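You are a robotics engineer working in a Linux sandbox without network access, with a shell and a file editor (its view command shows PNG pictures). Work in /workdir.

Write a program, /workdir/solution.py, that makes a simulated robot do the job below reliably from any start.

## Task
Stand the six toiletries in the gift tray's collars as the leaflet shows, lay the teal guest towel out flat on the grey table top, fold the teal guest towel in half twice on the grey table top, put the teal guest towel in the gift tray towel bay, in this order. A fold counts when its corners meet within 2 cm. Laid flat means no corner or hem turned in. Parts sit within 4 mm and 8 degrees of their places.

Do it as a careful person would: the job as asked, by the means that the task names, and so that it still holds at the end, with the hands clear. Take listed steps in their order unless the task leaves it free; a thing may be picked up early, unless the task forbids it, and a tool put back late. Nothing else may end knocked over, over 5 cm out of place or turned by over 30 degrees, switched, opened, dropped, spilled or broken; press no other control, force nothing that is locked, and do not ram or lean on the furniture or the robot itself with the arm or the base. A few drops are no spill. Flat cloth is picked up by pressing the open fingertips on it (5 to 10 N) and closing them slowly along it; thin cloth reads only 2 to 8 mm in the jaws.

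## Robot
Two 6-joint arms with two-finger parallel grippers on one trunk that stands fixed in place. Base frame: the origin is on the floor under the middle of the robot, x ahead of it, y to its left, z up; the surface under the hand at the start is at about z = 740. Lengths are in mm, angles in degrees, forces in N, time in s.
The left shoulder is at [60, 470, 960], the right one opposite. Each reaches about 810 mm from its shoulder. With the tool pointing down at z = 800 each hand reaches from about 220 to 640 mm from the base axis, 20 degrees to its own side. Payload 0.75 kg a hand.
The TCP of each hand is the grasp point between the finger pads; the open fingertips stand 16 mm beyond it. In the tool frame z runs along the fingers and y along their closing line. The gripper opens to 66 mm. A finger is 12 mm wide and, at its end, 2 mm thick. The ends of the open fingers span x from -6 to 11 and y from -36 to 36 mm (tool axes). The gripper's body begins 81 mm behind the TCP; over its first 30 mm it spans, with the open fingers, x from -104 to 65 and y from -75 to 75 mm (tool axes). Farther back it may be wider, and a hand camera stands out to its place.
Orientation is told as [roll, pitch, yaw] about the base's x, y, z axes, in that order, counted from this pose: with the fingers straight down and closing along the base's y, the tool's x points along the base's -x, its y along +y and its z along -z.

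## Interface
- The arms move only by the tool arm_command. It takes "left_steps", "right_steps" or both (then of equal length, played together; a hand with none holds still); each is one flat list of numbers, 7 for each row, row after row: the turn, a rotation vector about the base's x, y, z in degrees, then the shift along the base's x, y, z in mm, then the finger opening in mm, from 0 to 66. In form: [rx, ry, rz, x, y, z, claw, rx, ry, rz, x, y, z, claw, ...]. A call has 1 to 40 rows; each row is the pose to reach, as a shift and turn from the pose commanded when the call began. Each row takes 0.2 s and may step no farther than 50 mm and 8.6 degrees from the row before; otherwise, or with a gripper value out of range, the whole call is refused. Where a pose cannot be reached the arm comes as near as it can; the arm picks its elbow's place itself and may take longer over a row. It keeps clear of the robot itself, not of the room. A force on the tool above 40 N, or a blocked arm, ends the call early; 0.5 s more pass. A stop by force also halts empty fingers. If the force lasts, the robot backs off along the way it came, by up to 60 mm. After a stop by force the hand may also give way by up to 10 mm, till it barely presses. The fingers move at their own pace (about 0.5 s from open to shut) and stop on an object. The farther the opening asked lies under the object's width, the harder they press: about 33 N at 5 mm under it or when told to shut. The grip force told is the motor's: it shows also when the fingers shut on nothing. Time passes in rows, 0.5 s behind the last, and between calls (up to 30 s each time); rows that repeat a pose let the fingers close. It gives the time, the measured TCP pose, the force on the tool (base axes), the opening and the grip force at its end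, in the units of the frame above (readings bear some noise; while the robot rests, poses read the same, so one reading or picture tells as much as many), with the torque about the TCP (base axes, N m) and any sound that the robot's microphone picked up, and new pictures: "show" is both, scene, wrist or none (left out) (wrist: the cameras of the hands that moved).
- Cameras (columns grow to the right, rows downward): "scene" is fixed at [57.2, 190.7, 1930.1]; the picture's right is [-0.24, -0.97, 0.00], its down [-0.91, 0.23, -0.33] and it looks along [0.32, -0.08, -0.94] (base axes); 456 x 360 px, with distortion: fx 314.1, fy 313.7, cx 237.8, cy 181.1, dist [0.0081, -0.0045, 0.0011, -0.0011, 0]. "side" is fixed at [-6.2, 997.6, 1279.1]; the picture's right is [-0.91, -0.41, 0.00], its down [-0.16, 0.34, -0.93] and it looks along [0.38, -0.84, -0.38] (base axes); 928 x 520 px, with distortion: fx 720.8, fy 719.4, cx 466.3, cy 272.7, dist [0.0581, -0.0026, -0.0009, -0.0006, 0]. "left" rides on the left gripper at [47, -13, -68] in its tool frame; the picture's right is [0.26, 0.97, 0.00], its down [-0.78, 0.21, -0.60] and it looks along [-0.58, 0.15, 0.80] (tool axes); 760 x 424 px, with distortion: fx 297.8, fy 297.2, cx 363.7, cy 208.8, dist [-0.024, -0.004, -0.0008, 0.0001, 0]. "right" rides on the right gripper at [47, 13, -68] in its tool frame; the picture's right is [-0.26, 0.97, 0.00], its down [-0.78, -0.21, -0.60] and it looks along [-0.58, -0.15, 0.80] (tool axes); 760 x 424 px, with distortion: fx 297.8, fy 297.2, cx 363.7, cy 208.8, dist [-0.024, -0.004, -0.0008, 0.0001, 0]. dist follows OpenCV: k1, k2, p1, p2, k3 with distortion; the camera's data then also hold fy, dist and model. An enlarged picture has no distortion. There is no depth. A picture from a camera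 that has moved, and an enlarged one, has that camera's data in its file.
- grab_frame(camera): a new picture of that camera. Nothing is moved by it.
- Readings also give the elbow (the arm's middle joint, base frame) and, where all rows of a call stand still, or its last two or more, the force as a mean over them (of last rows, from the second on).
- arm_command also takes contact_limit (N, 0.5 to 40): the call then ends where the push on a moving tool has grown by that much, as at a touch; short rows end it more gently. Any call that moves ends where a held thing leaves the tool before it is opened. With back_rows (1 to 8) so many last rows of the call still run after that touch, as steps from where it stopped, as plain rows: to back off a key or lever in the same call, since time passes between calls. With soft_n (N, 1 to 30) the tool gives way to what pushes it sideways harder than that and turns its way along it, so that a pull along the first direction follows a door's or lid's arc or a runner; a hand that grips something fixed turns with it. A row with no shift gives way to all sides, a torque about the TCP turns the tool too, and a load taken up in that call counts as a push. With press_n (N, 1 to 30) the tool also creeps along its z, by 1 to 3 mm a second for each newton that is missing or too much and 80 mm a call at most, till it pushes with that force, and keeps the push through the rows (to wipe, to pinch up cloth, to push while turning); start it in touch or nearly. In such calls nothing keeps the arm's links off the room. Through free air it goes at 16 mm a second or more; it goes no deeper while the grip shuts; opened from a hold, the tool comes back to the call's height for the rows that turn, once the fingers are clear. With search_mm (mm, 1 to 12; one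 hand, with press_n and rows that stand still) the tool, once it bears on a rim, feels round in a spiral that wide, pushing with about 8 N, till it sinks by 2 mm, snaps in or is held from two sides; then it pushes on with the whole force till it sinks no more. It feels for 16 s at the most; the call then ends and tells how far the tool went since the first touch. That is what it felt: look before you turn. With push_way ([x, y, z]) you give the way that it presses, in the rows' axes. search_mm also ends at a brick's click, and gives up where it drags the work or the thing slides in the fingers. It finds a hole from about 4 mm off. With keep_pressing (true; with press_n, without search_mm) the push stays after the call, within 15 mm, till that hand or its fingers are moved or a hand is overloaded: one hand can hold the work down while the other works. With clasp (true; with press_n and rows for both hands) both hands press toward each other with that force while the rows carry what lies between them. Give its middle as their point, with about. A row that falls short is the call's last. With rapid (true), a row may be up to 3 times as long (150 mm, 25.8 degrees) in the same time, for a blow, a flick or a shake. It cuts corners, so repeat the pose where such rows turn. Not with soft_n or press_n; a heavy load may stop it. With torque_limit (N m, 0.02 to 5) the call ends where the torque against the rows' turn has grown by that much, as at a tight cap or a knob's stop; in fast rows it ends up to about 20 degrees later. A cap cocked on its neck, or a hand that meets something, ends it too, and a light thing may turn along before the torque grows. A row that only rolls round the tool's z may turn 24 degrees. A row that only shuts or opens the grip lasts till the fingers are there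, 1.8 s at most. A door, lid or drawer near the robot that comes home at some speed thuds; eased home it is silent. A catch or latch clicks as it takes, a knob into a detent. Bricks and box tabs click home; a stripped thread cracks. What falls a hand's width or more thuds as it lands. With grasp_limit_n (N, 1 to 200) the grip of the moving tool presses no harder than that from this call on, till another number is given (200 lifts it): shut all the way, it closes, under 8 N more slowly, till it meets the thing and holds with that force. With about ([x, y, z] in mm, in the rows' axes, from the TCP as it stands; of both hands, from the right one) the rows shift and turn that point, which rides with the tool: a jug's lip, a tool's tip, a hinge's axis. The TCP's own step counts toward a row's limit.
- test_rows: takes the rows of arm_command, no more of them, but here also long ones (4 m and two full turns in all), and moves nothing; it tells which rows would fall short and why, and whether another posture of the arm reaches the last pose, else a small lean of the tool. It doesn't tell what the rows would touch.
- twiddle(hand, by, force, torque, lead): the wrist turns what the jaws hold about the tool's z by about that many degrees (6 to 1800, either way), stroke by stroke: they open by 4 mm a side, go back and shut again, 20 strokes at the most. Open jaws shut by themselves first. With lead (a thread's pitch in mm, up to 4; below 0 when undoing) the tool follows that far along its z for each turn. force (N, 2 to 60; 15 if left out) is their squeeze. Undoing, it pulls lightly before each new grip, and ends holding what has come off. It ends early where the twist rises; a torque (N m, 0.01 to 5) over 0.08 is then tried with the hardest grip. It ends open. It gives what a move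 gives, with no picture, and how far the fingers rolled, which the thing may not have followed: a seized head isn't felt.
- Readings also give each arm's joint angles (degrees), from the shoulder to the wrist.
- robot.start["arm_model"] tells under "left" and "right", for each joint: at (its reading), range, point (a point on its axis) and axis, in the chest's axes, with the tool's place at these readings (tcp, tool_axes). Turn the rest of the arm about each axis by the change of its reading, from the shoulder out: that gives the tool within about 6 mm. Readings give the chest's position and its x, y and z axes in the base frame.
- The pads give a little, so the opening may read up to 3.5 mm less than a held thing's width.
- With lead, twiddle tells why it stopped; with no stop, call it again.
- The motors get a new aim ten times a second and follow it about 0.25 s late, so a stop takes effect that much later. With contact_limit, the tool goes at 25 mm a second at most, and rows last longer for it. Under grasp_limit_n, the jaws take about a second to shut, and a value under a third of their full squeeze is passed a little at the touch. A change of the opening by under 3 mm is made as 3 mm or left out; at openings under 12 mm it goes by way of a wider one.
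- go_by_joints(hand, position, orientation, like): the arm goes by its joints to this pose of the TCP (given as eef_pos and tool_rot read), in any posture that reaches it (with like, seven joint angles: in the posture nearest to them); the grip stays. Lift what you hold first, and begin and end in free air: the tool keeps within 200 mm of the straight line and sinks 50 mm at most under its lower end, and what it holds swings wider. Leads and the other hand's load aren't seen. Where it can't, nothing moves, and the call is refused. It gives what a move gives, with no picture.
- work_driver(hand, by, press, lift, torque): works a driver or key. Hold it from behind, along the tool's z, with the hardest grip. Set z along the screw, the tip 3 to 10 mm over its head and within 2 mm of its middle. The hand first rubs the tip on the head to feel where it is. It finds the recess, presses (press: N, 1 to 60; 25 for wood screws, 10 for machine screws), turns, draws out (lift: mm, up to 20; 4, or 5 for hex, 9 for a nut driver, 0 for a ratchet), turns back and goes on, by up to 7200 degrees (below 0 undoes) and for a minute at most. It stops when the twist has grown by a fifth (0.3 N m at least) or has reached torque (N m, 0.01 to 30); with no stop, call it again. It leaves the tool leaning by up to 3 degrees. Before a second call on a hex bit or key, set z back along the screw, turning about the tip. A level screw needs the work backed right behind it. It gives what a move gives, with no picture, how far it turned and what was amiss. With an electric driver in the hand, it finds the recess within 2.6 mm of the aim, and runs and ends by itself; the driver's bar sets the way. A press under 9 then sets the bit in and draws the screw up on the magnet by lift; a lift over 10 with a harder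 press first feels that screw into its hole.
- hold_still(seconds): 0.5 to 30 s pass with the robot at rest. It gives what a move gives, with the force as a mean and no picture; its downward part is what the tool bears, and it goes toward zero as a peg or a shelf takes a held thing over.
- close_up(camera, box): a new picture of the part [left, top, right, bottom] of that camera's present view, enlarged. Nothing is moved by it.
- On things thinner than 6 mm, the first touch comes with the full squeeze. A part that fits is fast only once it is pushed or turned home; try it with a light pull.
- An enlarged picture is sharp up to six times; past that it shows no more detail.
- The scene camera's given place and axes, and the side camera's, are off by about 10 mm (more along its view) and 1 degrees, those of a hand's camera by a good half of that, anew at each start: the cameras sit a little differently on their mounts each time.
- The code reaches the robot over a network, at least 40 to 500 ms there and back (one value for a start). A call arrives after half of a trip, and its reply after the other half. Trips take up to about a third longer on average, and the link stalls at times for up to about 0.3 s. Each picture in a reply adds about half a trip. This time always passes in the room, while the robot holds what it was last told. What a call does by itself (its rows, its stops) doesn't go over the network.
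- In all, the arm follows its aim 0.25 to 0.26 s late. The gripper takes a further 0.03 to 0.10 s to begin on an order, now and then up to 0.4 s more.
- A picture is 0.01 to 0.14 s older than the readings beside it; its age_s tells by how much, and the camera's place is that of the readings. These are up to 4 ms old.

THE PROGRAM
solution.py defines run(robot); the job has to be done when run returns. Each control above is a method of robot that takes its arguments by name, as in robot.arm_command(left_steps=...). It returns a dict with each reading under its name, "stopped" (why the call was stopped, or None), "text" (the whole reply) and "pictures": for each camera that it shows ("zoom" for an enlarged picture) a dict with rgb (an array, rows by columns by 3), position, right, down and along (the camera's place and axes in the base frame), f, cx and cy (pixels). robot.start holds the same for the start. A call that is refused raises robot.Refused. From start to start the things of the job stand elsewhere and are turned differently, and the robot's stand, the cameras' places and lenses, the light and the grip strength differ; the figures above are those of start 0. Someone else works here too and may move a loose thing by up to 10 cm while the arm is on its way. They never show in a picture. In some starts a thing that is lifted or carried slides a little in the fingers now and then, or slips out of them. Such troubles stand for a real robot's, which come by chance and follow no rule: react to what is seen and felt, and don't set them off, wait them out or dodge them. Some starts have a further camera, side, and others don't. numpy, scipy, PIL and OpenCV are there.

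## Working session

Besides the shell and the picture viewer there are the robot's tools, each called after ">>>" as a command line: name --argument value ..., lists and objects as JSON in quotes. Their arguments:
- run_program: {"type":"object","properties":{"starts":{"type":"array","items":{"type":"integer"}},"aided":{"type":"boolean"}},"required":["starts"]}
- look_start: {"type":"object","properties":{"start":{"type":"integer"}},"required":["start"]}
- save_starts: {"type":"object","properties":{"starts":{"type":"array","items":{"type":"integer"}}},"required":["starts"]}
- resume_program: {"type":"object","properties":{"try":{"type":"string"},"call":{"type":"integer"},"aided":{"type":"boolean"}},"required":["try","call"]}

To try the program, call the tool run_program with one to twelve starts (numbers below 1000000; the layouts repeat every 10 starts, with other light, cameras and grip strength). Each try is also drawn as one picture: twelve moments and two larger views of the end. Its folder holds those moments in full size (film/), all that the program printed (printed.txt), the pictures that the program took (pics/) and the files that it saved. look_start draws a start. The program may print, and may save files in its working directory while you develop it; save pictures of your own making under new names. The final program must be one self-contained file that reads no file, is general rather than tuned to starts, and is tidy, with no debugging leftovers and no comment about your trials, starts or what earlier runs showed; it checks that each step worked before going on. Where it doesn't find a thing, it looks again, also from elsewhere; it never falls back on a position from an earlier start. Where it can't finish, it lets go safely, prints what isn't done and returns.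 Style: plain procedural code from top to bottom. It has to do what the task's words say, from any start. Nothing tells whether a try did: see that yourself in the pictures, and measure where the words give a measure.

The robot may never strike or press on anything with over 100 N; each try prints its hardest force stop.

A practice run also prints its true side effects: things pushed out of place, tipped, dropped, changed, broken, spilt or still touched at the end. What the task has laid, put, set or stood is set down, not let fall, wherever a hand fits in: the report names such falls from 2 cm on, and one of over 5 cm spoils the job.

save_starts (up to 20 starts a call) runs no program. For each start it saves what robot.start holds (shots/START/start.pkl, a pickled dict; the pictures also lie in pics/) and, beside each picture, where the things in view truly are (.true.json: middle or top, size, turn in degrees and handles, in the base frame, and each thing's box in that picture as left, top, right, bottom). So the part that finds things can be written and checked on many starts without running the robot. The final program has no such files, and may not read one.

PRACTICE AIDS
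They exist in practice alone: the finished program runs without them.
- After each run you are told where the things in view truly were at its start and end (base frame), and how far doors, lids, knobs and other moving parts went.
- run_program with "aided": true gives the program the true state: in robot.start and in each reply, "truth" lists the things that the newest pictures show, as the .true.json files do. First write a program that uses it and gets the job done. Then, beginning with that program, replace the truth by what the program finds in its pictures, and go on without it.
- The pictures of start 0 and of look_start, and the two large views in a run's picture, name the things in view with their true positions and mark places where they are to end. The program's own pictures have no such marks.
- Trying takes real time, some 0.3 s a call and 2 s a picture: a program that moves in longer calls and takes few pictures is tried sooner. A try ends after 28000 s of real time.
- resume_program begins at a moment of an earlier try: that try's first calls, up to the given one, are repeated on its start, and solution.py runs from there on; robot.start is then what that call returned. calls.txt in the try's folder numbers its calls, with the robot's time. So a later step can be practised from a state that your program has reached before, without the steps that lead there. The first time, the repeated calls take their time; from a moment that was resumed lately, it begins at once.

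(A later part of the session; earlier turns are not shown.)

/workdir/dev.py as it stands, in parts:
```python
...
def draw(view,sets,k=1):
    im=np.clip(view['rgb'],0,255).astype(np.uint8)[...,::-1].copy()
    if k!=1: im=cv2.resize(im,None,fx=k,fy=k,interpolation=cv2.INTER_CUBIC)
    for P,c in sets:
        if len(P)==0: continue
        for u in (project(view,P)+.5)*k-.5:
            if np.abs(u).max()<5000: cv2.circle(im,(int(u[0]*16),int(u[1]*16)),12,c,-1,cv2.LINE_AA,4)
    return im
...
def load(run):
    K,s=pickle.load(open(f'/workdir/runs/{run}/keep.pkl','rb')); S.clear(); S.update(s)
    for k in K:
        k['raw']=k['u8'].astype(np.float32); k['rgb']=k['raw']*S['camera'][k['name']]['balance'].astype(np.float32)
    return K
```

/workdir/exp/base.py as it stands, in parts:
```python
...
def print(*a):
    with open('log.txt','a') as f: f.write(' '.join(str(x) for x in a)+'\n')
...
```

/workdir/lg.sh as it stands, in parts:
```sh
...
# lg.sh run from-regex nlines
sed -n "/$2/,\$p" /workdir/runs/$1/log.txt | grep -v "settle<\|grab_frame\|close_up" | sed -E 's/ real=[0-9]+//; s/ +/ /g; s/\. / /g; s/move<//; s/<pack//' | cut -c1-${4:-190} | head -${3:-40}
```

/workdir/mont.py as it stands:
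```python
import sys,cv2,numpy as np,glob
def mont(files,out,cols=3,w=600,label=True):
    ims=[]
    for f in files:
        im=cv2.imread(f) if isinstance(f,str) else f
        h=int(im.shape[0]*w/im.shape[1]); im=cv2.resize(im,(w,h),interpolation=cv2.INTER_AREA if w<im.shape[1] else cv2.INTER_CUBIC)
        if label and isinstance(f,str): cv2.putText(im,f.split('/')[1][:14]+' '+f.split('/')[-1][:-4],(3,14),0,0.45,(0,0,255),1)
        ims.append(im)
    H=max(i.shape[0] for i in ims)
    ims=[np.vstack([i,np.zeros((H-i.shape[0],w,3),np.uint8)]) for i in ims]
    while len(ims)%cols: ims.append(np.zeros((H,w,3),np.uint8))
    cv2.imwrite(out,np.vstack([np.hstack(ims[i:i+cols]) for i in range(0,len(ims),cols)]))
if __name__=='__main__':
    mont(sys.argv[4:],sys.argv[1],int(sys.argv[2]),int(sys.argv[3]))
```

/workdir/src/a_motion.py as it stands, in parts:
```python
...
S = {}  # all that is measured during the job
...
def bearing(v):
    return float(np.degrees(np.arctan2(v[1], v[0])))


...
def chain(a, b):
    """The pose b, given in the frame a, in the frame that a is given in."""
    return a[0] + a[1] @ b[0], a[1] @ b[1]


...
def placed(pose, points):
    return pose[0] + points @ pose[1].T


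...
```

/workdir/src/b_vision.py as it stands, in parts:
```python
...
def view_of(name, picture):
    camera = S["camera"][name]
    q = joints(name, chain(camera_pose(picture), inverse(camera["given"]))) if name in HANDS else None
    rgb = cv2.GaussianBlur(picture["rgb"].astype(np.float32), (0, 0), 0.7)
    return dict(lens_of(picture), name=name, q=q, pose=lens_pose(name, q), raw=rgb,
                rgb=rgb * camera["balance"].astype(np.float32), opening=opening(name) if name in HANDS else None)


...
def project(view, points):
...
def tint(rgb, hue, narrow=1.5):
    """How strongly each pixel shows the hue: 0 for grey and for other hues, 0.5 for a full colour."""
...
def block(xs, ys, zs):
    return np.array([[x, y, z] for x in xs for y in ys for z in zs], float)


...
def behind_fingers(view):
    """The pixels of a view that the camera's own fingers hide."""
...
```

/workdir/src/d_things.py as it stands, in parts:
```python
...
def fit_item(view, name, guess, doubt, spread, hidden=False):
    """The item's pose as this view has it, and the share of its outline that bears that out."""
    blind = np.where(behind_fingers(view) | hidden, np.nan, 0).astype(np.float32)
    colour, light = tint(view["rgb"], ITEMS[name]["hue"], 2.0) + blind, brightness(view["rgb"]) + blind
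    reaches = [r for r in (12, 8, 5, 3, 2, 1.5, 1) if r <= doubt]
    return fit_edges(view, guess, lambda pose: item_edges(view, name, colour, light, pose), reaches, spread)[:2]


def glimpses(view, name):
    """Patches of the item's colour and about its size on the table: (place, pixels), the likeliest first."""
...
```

View /workdir/v/a.png

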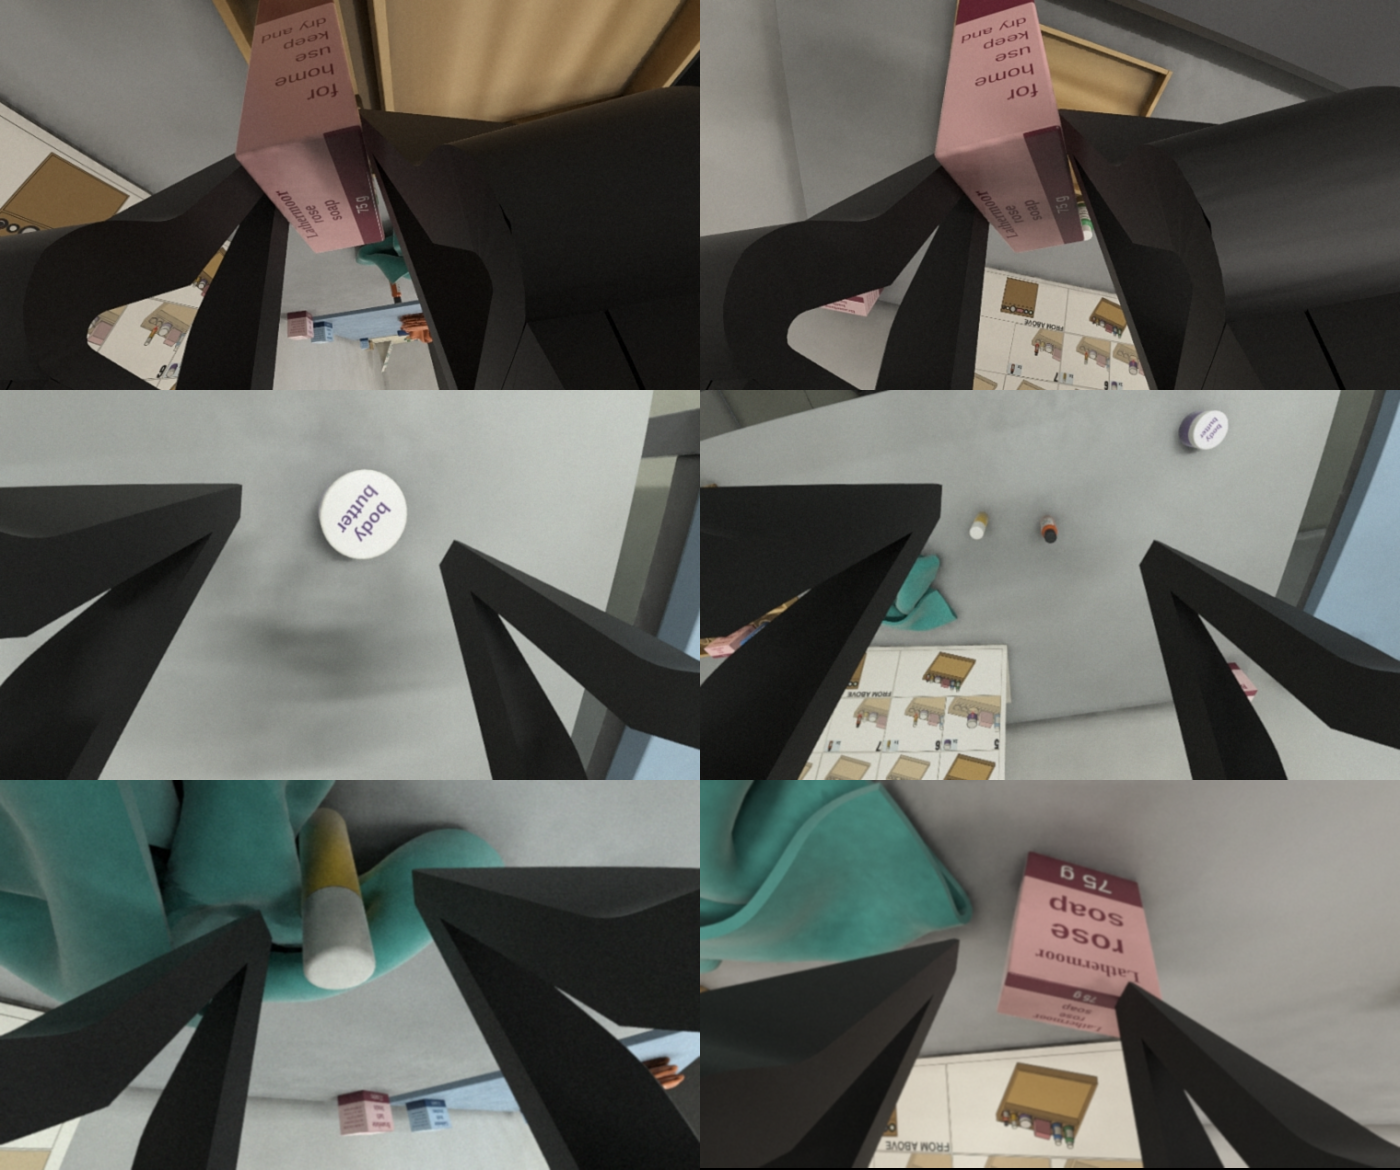

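```bash
cd /workdir && sed -n '478,506p' runs/011_start0/log.txt | grep -v "grab_fr\|close_up" | sed -E 's/ real=[0-9]+//; s/ +/ /g; s/\. / /g; s/move<//; s/<pack//' | cut -c1-170 | head -30; cat runs/011_start1/pics/250_left.json | head -c 600; cat >> dev.py <<'E'
import json
def state(run):
    S.clear(); S.update(pickle.load(open(f'/workdir/runs/{run}/state.pkl','rb')))
def pic(run,f,name=None,op=None):
    p=json.load(open(f'/workdir/runs/{run}/pics/{f}.json')); p['rgb']=cv2.imread(f'/workdir/runs/{run}/pics/{f}.png')[...,::-1].copy()
    v=view_of(name or f.split('_')[1],p)
    if op is not None: v['opening']=op
    return v
E
cat > t25.py <<'E'
exec(open('dev.py').read())
state('011_start1'); n='body butter'
for f in ('242_left','250_left','257_left','263_left'):
    v=pic('011_start1',f,op=66); px=project(v,np.array([328,551,765.])).astype(int)
    c=tint(v['rgb'],267,2.5)[max(0,px[1]-40):px[1]+40,max(0,px[0]-40):px[0]+40]
    print(f,px,c.size and (c.max(),(c>.04).sum()),[(g[0],len(g[1])) for g in glimpses(v,n)])
    r=v['rgb'][max(0,px[1]-40):px[1]+40,max(0,px[0]-40):px[0]+40].reshape(-1,3)
    if len(r):
        b=r[np.argsort(r[:,1]/r[:,2])[:60]].mean(0); print('   ',b,bearing([b[0]-(b[1]+b[2])/2,.866*(b[1]-b[2])])%360)
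    print('   ',fit_item(v,n,(np.array([328,551,740.]),np.eye(3)),12,[.5,.5,10,8,8,.5]))
E
python3 t25.py
```

```text
 track lip balm match=0.85 step=[-12.6 3.4 -0.3 -4.1 -15.3 2 ] err_rel_tray=[-3.1 -4.1 -1 ] true=[ 290 94 799 -152 16.]
#316 t=432 settle<set_down<insert r n=4 [285.5 109.5 796.5] F=[ 5.9 15.6 -5.3] o=16.5 g=28.3 
#317 t=433 settle<set_down<insert r n=1 [286.4 112.4 805 ] F=[ 6.2 16 -4.4] o=16.5 g=27.9 
#318 t=434 set_down<insert r n=5 [283.6 109.4 792.2] F=[-4.8 -6.2 2.4] o=16.5 g=28.2 
#319 t=436 set_claws<let_go<set_down<insert r n=4 [284.7 109.3 791.7] F=[-1.8 -1.6 2.1] o=33.6 g=0.1 
#320 t=437 let_go<set_down r n=2 [279.7 93.2 820.7] F=[ 4.3 14.8 -3.9] o=33.6 g=0.0 
#321 t=438 travel<overview l n=1 [ 242.1 328.5 1065.7] F=[ 3.3 -4.8 3.8] o=33.6 g=0.1 
#323 t=439 travel<pick r n=2 [280.2 88.2 828.6] F=[ -5 -14.3 1.1] o=44.4 g=0.0 
 fit lip balm examine share=0.94 step=[ -0.4 -0.5 -21.8 -0.7 2.2 -1.4] mid=[280.7 105.3 771.6] tilt=0.6 true=[ 288 108 773 -150 0.]
#325 t=440 settle<pick r n=1 [276.2 88.4 821.4] F=[ -5.2 -14.1 1.4] o=44.4 g=0.0 
#326 t=441 pick r n=4 [281.5 106.3 782.2] F=[ -5.3 -14.7 2.7] o=44.4 g=0.1 
 fit lip balm pick share=0.82 step=[-0.1 0.1 5.2 -0.1 0 -0.3] mid=[280.7 105.4 771.3] tilt=0.6 true=[ 288 108 773 -150 0.]
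#328 t=443 set_claws<pick r n=7 [281.7 108.3 782.7] F=[ -4.2 -11.3 1.2] o=16.8 g=29.4 
#330 t=444 pick r n=2 [280 106.6 810.1] F=[ 0.3 -1.2 -6.7] o=16.8 g=29.5 
#331 t=450 travel<carry r n=27 [ 451.8 -515.4 853.5] F=[1.7 0.3 3.3] o=16.8 g=29.8 
 tray share=0.90 step=[-0.1 0.3 0.2 0 -0.6 -0.2] at=[ 354 -412.4 739.3] [ 0 0.4 -0.3] true=[ 362 -411 755 -90 0.]
 track lip balm match=0.76 step=[ 7.5 -0 -0.1 0 10.8 -3.2] err_rel_tray=[ 0.6 6.2 -1.5] true=[ 459 -516 841 -136 2.]
#333 t=453 insert r n=3 [ 455.2 -496.2 825.6] F=[ 3.3 -1.2 1.6] o=16.8 g=30.1 
 track lip balm match=0.76 step=[0 0 0 0 0 0.2] err_rel_tray=[ 0.2 5.8 -2.5] true=[ 463 -499 814 -136 8.]
 tray share=0.77 step=[ 0.4 -0.5 -0.1 0 0.3 -0.4] at=[ 354 -412.1 738.9] [ 0.5 -0.1 -0.4] true=[ 362 -411 755 -90 0.]
 tray share=0.79 step=[ 0 -0.3 -0.3 0.1 0.2 -0.4] at=[ 354.1 -412.2 738.9] [ 0 0.1 -0.6] true=[ 362 -411 755 -90 0.]
 tray share=0.61 step=[ 0 -0.3 -0.3 0.1 -0.4 -0.4] at=[ 354.1 -406.8 738.9] [ 0 0.1 -0.6] true=[ 362 -411 755 -90 0.]
 tray share=0.62 step=[ 0.1 -0.3 -0.2 0.1 0.2 -0.4] at=[ 354 -418.2 738.9] [ 0.1 0 -0.6] true=[ 362 -411 755 -90 0.]
{"position": [264.7, 333.3, 1153.3], "right": [0.2023, 0.979, 0.0274], "down": [0.8074, -0.1826, 0.561], "along": [0.5542, -0.0913, -0.8274], "f": 297.8, "cx": 363.7, "cy": 208.8, "fy": 297.2, "dist": [-0.024, -0.004, -0.0008, 0.0001, 0], "model": "radial", "age_s": 0.102}242_left [389 155] (np.float32(0.077347174), np.int64(279)) []
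    [122.75 109.1  144.26] 262.6544876098633
    ((array([317.79, 551.23, 739.42]), array([[ 1.  ,  0.06,  0.  ],
       [-0.06,  1.  ,  0.  ],
       [-0.  , -0.  ,  1.  ]])), np.float64(0.8285714285714286))
250_left [545  50] (np.float32(0.059773233), np.int64(65)) [(array([321.56, 538.05, 740.  ]), 65)]
    [76.68 69.45 91.29] 258.96534729003906
    ((array([319.93, 551.02, 739.91]), array([[ 1.  , -0.06, -0.  ],
       [ 0.06,  1.  , -0.  ],
       [ 0.  ,  0.  ,  1.  ]])), np.float64(0.42953020134228187))
257_left [738 -33] (np.float32(0.0), np.int64(0)) []
    [194.9  197.16 202.79] 223.86495971679688
    ((array([328., 551., 740.]), array([[1., 0., 0.],
       [0., 1., 0.],
       [0., 0., 1.]])), 0.0)
263_left [412  86] (np.float32(0.032385875), np.int64(0)) []
    [190.31 180.96 207.93] 259.9458694458008
    ((array([318.33, 551.33, 739.91]), array([[ 1.  ,  0.01,  0.  ],
       [-0.01,  1.  , -0.  ],
       [-0.  ,  0.  ,  1.  ]])), np.float64(0.4247787610619469))
```

```bash
cd /workdir && cat > t26.py <<'E'
exec(open('dev.py').read())
ims=[]
for run,f,op in (('011_start3','185_right',23.1),('011_start1','242_left',66),('011_start1','253_right',40.2)):
    state(run); v=pic(run,f,op=op); fr=chain(v['pose'],S['camera'][v['name']]['fingers'])
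    v['rgb']=(v['rgb']/255)**.6*255
    sets=[]
    for side in(-1,1):
      for box,c in (([(-14,0,-50),(18,14,-20)],(0,255,0)),([(-20,0,-70),(25,24,-50)],(0,0,255))):
        C=(block(*np.array(box,float).T)+Y*op/2)*[1,side,1]
        E=np.concatenate([np.linspace(a,b,25) for a in C for b in C if (a!=b).sum()==1])
        sets.append((placed(fr,E),c))
    im=draw(v,sets); im[behind_fingers(v)]//=2; im[...,0][behind_fingers(v)]+=60; ims.append(im)
mont(ims,'v/a.png',2,760)
E
python3 t26.py
```

```text
(no output)
```

```bash
cd /workdir && ls && wc -l src/*.py && cat src/a_motion.py
```

```text
cal0.py
dev.py
exp
kin.py
lg.sh
mk.py
mont.py
pics
runs
shots
solution.py
src
start0
t1.py
t10.py
t11.py
t12.py
t13.py
t14.py
t15.py
t16.py
t17.py
t18.py
t19.py
t2.py
t20.py
t21.py
t22.py
t23.py
t24.py
t25.py
t26.py
t3.py
t4.py
t5.py
t6.py
t7.py
t8.py
t9.py
v
vis0.py
  258 src/a_motion.py
  268 src/b_vision.py
  116 src/c_tray.py
  229 src/d_things.py
  109 src/e_room.py
  127 src/f_survey.py
  363 src/g_items.py
 1470 total
"""Pack the gift tray: six toiletries into their collars, then the towel spread, folded and laid in.

Lengths are in mm and angles in degrees, in the base frame. A pose is a pair (point, axes).
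A hand's pose is that of the point midway between its fingertips.
"""
import cv2
import numpy as np
from scipy.optimize import least_squares
from scipy.spatial import ConvexHull

HANDS = ("left", "right")
SIDE = {"left": 1, "right": -1}
TABLE = 740.0
X, Y, Z = np.eye(3)
S = {}  # all that is measured during the job


class GiveUp(Exception):
    """A step that did not work, however it was tried."""


# ---------------------------------------------------------------- geometry

def turn(vector):
    return cv2.Rodrigues(np.radians(np.asarray(vector, float)))[0]


def turn_of(axes):
    return np.degrees(cv2.Rodrigues(axes)[0].ravel())


def length(v):
    return float(np.linalg.norm(v))


def unit(v):
    return v / (np.linalg.norm(v, axis=-1, keepdims=True) + 1e-9)


def wrap(angle, period=360):
    return (angle + period / 2) % period - period / 2


def bearing(v):
    return float(np.degrees(np.arctan2(v[1], v[0])))


def heading(yaw):
    return turn(Z * yaw)[:, 0]


def at(point, z):
    return np.array([point[0], point[1], z], float)


def chain(a, b):
    """The pose b, given in the frame a, in the frame that a is given in."""
    return a[0] + a[1] @ b[0], a[1] @ b[1]


def inverse(pose):
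    return -pose[1].T @ pose[0], pose[1].T


def placed(pose, points):
    return pose[0] + points @ pose[1].T


def nudged(pose, step):
    """The pose turned about its own point by step[:3] and shifted by step[3:]."""
    return pose[0] + step[3:], turn(step[:3]) @ pose[1]


def step_between(a, b):
    return np.r_[turn_of(b[1] @ a[1].T), b[0] - a[0]]


def attitude(yaw, tilt=0.0, roll=0.0):
    """Tool axes of a hand that faces yaw, its fingers leaning forward from straight down by tilt."""
    return turn(Z * yaw) @ turn(-Y * tilt) @ turn(X * roll) @ np.diag([-1.0, 1.0, -1.0])


# ---------------------------------------------------------------- the arms

TIP = 16.0  # from the TCP to the fingertips
PAD_MIDDLE = 2.0 * X  # the pads lie a little beside the tool's axis
FOREARM_TO_TOOL = np.array([[0.0, 0, 1], [0, 1, 0], [-1, 0, 0]])
JOINT_LOW = np.array([-170, -88, -76, -170, 15, -170])
JOINT_HIGH = np.array([170, 78, 75, 170, 123, 170])
FRICTION_LAG = np.array([0.27, 0.56, 0.49, 0.15, 0.14, 0.32])  # how far a moving joint trails its aim


def set_up_arms(robot):
    S.update(robot=robot, reply=robot.start, arm={}, held={})
    chest = np.array(robot.start["chest position"])
    for hand in HANDS:
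        model = robot.start["arm_model"][hand]
        shoulder, elbow, wrist = (np.array(model["point"][i]) for i in (1, 3, 5))
        S["arm"][hand] = dict(
            shoulder=chest + shoulder,
            links=(length(elbow - shoulder), length(wrist - elbow), length(model["tcp"] - wrist) + TIP),
            offsets=np.zeros(6), lag=np.zeros(6), claw=66.0)


def forward(hand, q):
    """The hand's pose at these joint angles."""
    arm = S["arm"][hand]
    upper, fore, tool = arm["links"]
    waist = turn(Z * q[0])
    forearm = waist @ turn(Y * (q[1] + q[2]))
    axes = forearm @ turn(X * q[3]) @ turn(Y * q[4]) @ turn(X * q[5]) @ FOREARM_TO_TOOL
    elbow = arm["shoulder"] + upper * (waist @ turn(Y * q[1]))[:, 2]
    return elbow + fore * forearm[:, 0] + tool * axes[:, 2], axes


def joints(hand, pose):
    """The joint angles that give the pose, or that come nearest to it."""
    arm = S["arm"][hand]
    upper, fore, tool = arm["links"]
    wrist = pose[0] - tool * pose[1][:, 2] - arm["shoulder"]
    span = length(wrist)
    at_shoulder = np.degrees(np.arccos(np.clip((upper**2 + span**2 - fore**2) / (2 * upper * span), -1, 1)))
    at_elbow = np.degrees(np.arccos(np.clip((upper**2 + fore**2 - span**2) / (2 * upper * fore), -1, 1)))
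    q = [bearing(wrist), bearing([wrist[2], length(wrist[:2])]) - at_shoulder, 90 - at_elbow]
    m = (turn(Z * q[0]) @ turn(Y * (q[1] + q[2]))).T @ pose[1] @ FOREARM_TO_TOOL.T
    bend = np.degrees(np.arccos(np.clip(m[0, 0], -1, 1)))
    return np.array(q + [bearing([-m[2, 0], m[1, 0]]), bend, bearing([m[0, 2], m[0, 1]])])


def true_pose(hand, q):
    """Where the hand really is when its joints read q."""
    point, axes = forward(hand, q + S["arm"][hand]["offsets"])
    return point + axes @ PAD_MIDDLE, axes


def read_joints(hand, pose):
    """What the joints read when the hand really is at the pose."""
    return joints(hand, (pose[0] - pose[1] @ PAD_MIDDLE, pose[1])) - S["arm"][hand]["offsets"]


def slack(hand, pose):
    """How far the joints are from their nearest limit at the pose; negative if it is out of reach."""
    q = read_joints(hand, pose)
    return float(min((q - JOINT_LOW).min(), (JOINT_HIGH - q).min()))


def joints_now(hand):
    roll, pitch, yaw = S["reply"][hand + "_tool_rot"]
    axes = attitude(yaw, -pitch, roll)
    return joints(hand, (np.array(S["reply"][hand + "_eef_pos"]) + TIP * axes[:, 2], axes))


def hand_pose(hand):
    return true_pose(hand, joints_now(hand))


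def opening(hand):
    return S["reply"][hand + "_opening"]


def force(hand):
    return np.array(S["reply"][hand + "_ft_force"])


def command(**arguments):
    S["reply"] = S["robot"].arm_command(**arguments)
    return S["reply"]["stopped"]


def tcp_step(hand, q_from, q_to):
    """The turn and shift of a row that takes the joints from one reading to another."""
    (a, a_axes), (b, b_axes) = forward(hand, q_from), forward(hand, q_to)
    return step_between((a - TIP * a_axes[:, 2], a_axes), (b - TIP * b_axes[:, 2], b_axes))


def joint_track(hand, poses, counts):
    """Joint readings along straight lines through the poses, and each joint's lag on the way."""
    q, lag, start = joints_now(hand), S["arm"][hand]["lag"], hand_pose(hand)
    track = []
    for pose, count in zip(poses, counts):
        step = step_between(start, pose)
        for i in range(1, count + 1):
            q_next = read_joints(hand, nudged(start, step * i / count))
            moving = np.abs(q_next - q) > 0.04
            lag = np.where(moving, np.sign(q_next - q) * FRICTION_LAG, lag)
            q = np.where(moving, q_next, q)
            track.append((q_next, lag))
        start = pose
    return track


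def eased(tracks, aims):
    """The tracks, with further rows wherever one would step farther than a row may."""
    result = {hand: [] for hand in tracks}
    for i in range(len(next(iter(tracks.values())))):
        steps = [tcp_step(hand, aims[hand], sum(track[i])) for hand, track in tracks.items()]
        parts = 1 + int(max(max(length(step[:3]) / 8.2, length(step[3:]) / 48) for step in steps))
        for hand, track in tracks.items():
            q, lag = track[i]
            result[hand] += [(aim - lag, lag) for aim in np.linspace(aims[hand], q + lag, parts + 1)[1:]]
        aims = {hand: sum(track[i]) for hand, track in tracks.items()}
    return result


def move(paths, pace=32.0, rest=0, **options):
    """Take each hand through its list of poses, all in step, at pace mm a row, leading the aim
    by the joints' friction. Returns why the move was stopped, or None."""
    spans = []
    for hand, poses in paths.items():
        steps = [step_between(a, b) for a, b in zip([hand_pose(hand)] + poses, poses)]
        spans.append([max(length(s[3:]) / pace, length(s[:3]) / min(6.0, 2 + pace / 5)) for s in steps])
    counts = np.maximum(np.ceil(np.max(spans, axis=0)), 1).astype(int)
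    tracks = {hand: joint_track(hand, poses, counts) for hand, poses in paths.items()}
    aims = {hand: joints_now(hand) + S["arm"][hand]["lag"] for hand in paths}
    tracks = eased({hand: track + track[-1:] * rest for hand, track in tracks.items()}, aims)
    for first in range(0, len(next(iter(tracks.values()))), 40):
        rows, before = {}, {hand: joints_now(hand) for hand in paths}
        for hand, track in tracks.items():
            rows[hand + "_steps"] = [float(v) for q, lag in track[first:first + 40]
                                     for v in (*tcp_step(hand, aims[hand], q + lag), S["arm"][hand]["claw"])]
        stopped = command(**rows, **options)
        for hand, track in tracks.items():
            q, lag = track[first:first + 40][-1]
            aims[hand] = q + lag
            short = np.clip(q + lag - joints_now(hand), -FRICTION_LAG, FRICTION_LAG)
            far = np.abs(joints_now(hand) - before[hand]) > 0.15
            S["arm"][hand]["lag"] = np.zeros(6) if stopped else np.where(far, lag, short)
        if stopped:
            return stopped
    return None


def go(hand, *poses, **options):
    return move({hand: list(poses)}, **options)


def settle(goals, within=1.5, tries=4):
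    """Correct the hands until they rest that near their goals; height counts for less."""
    for _ in range(tries):
        off = {hand: [goal] for hand, goal in goals.items()
               if length((step_between(hand_pose(hand), goal) * [1, 1, 1, 1, 1, 0.4])) > within}
        if not off or move(off, pace=10):
            return


def shifted(hand, shift):
    point, axes = hand_pose(hand)
    return point + shift, axes


def set_claws(openings, rows=2, **options):
    """Take the fingers to these openings, evenly over that many rows."""
    steps = {}
    for hand, width in openings.items():
        widths = [*np.linspace(min(66, max(0, opening(hand))), width, rows)[1:], width]
        steps[hand + "_steps"] = [float(v) for w in widths for v in (0, 0, 0, 0, 0, 0, w)]
        S["arm"][hand]["claw"] = float(width)
    return command(**steps, **options)
```

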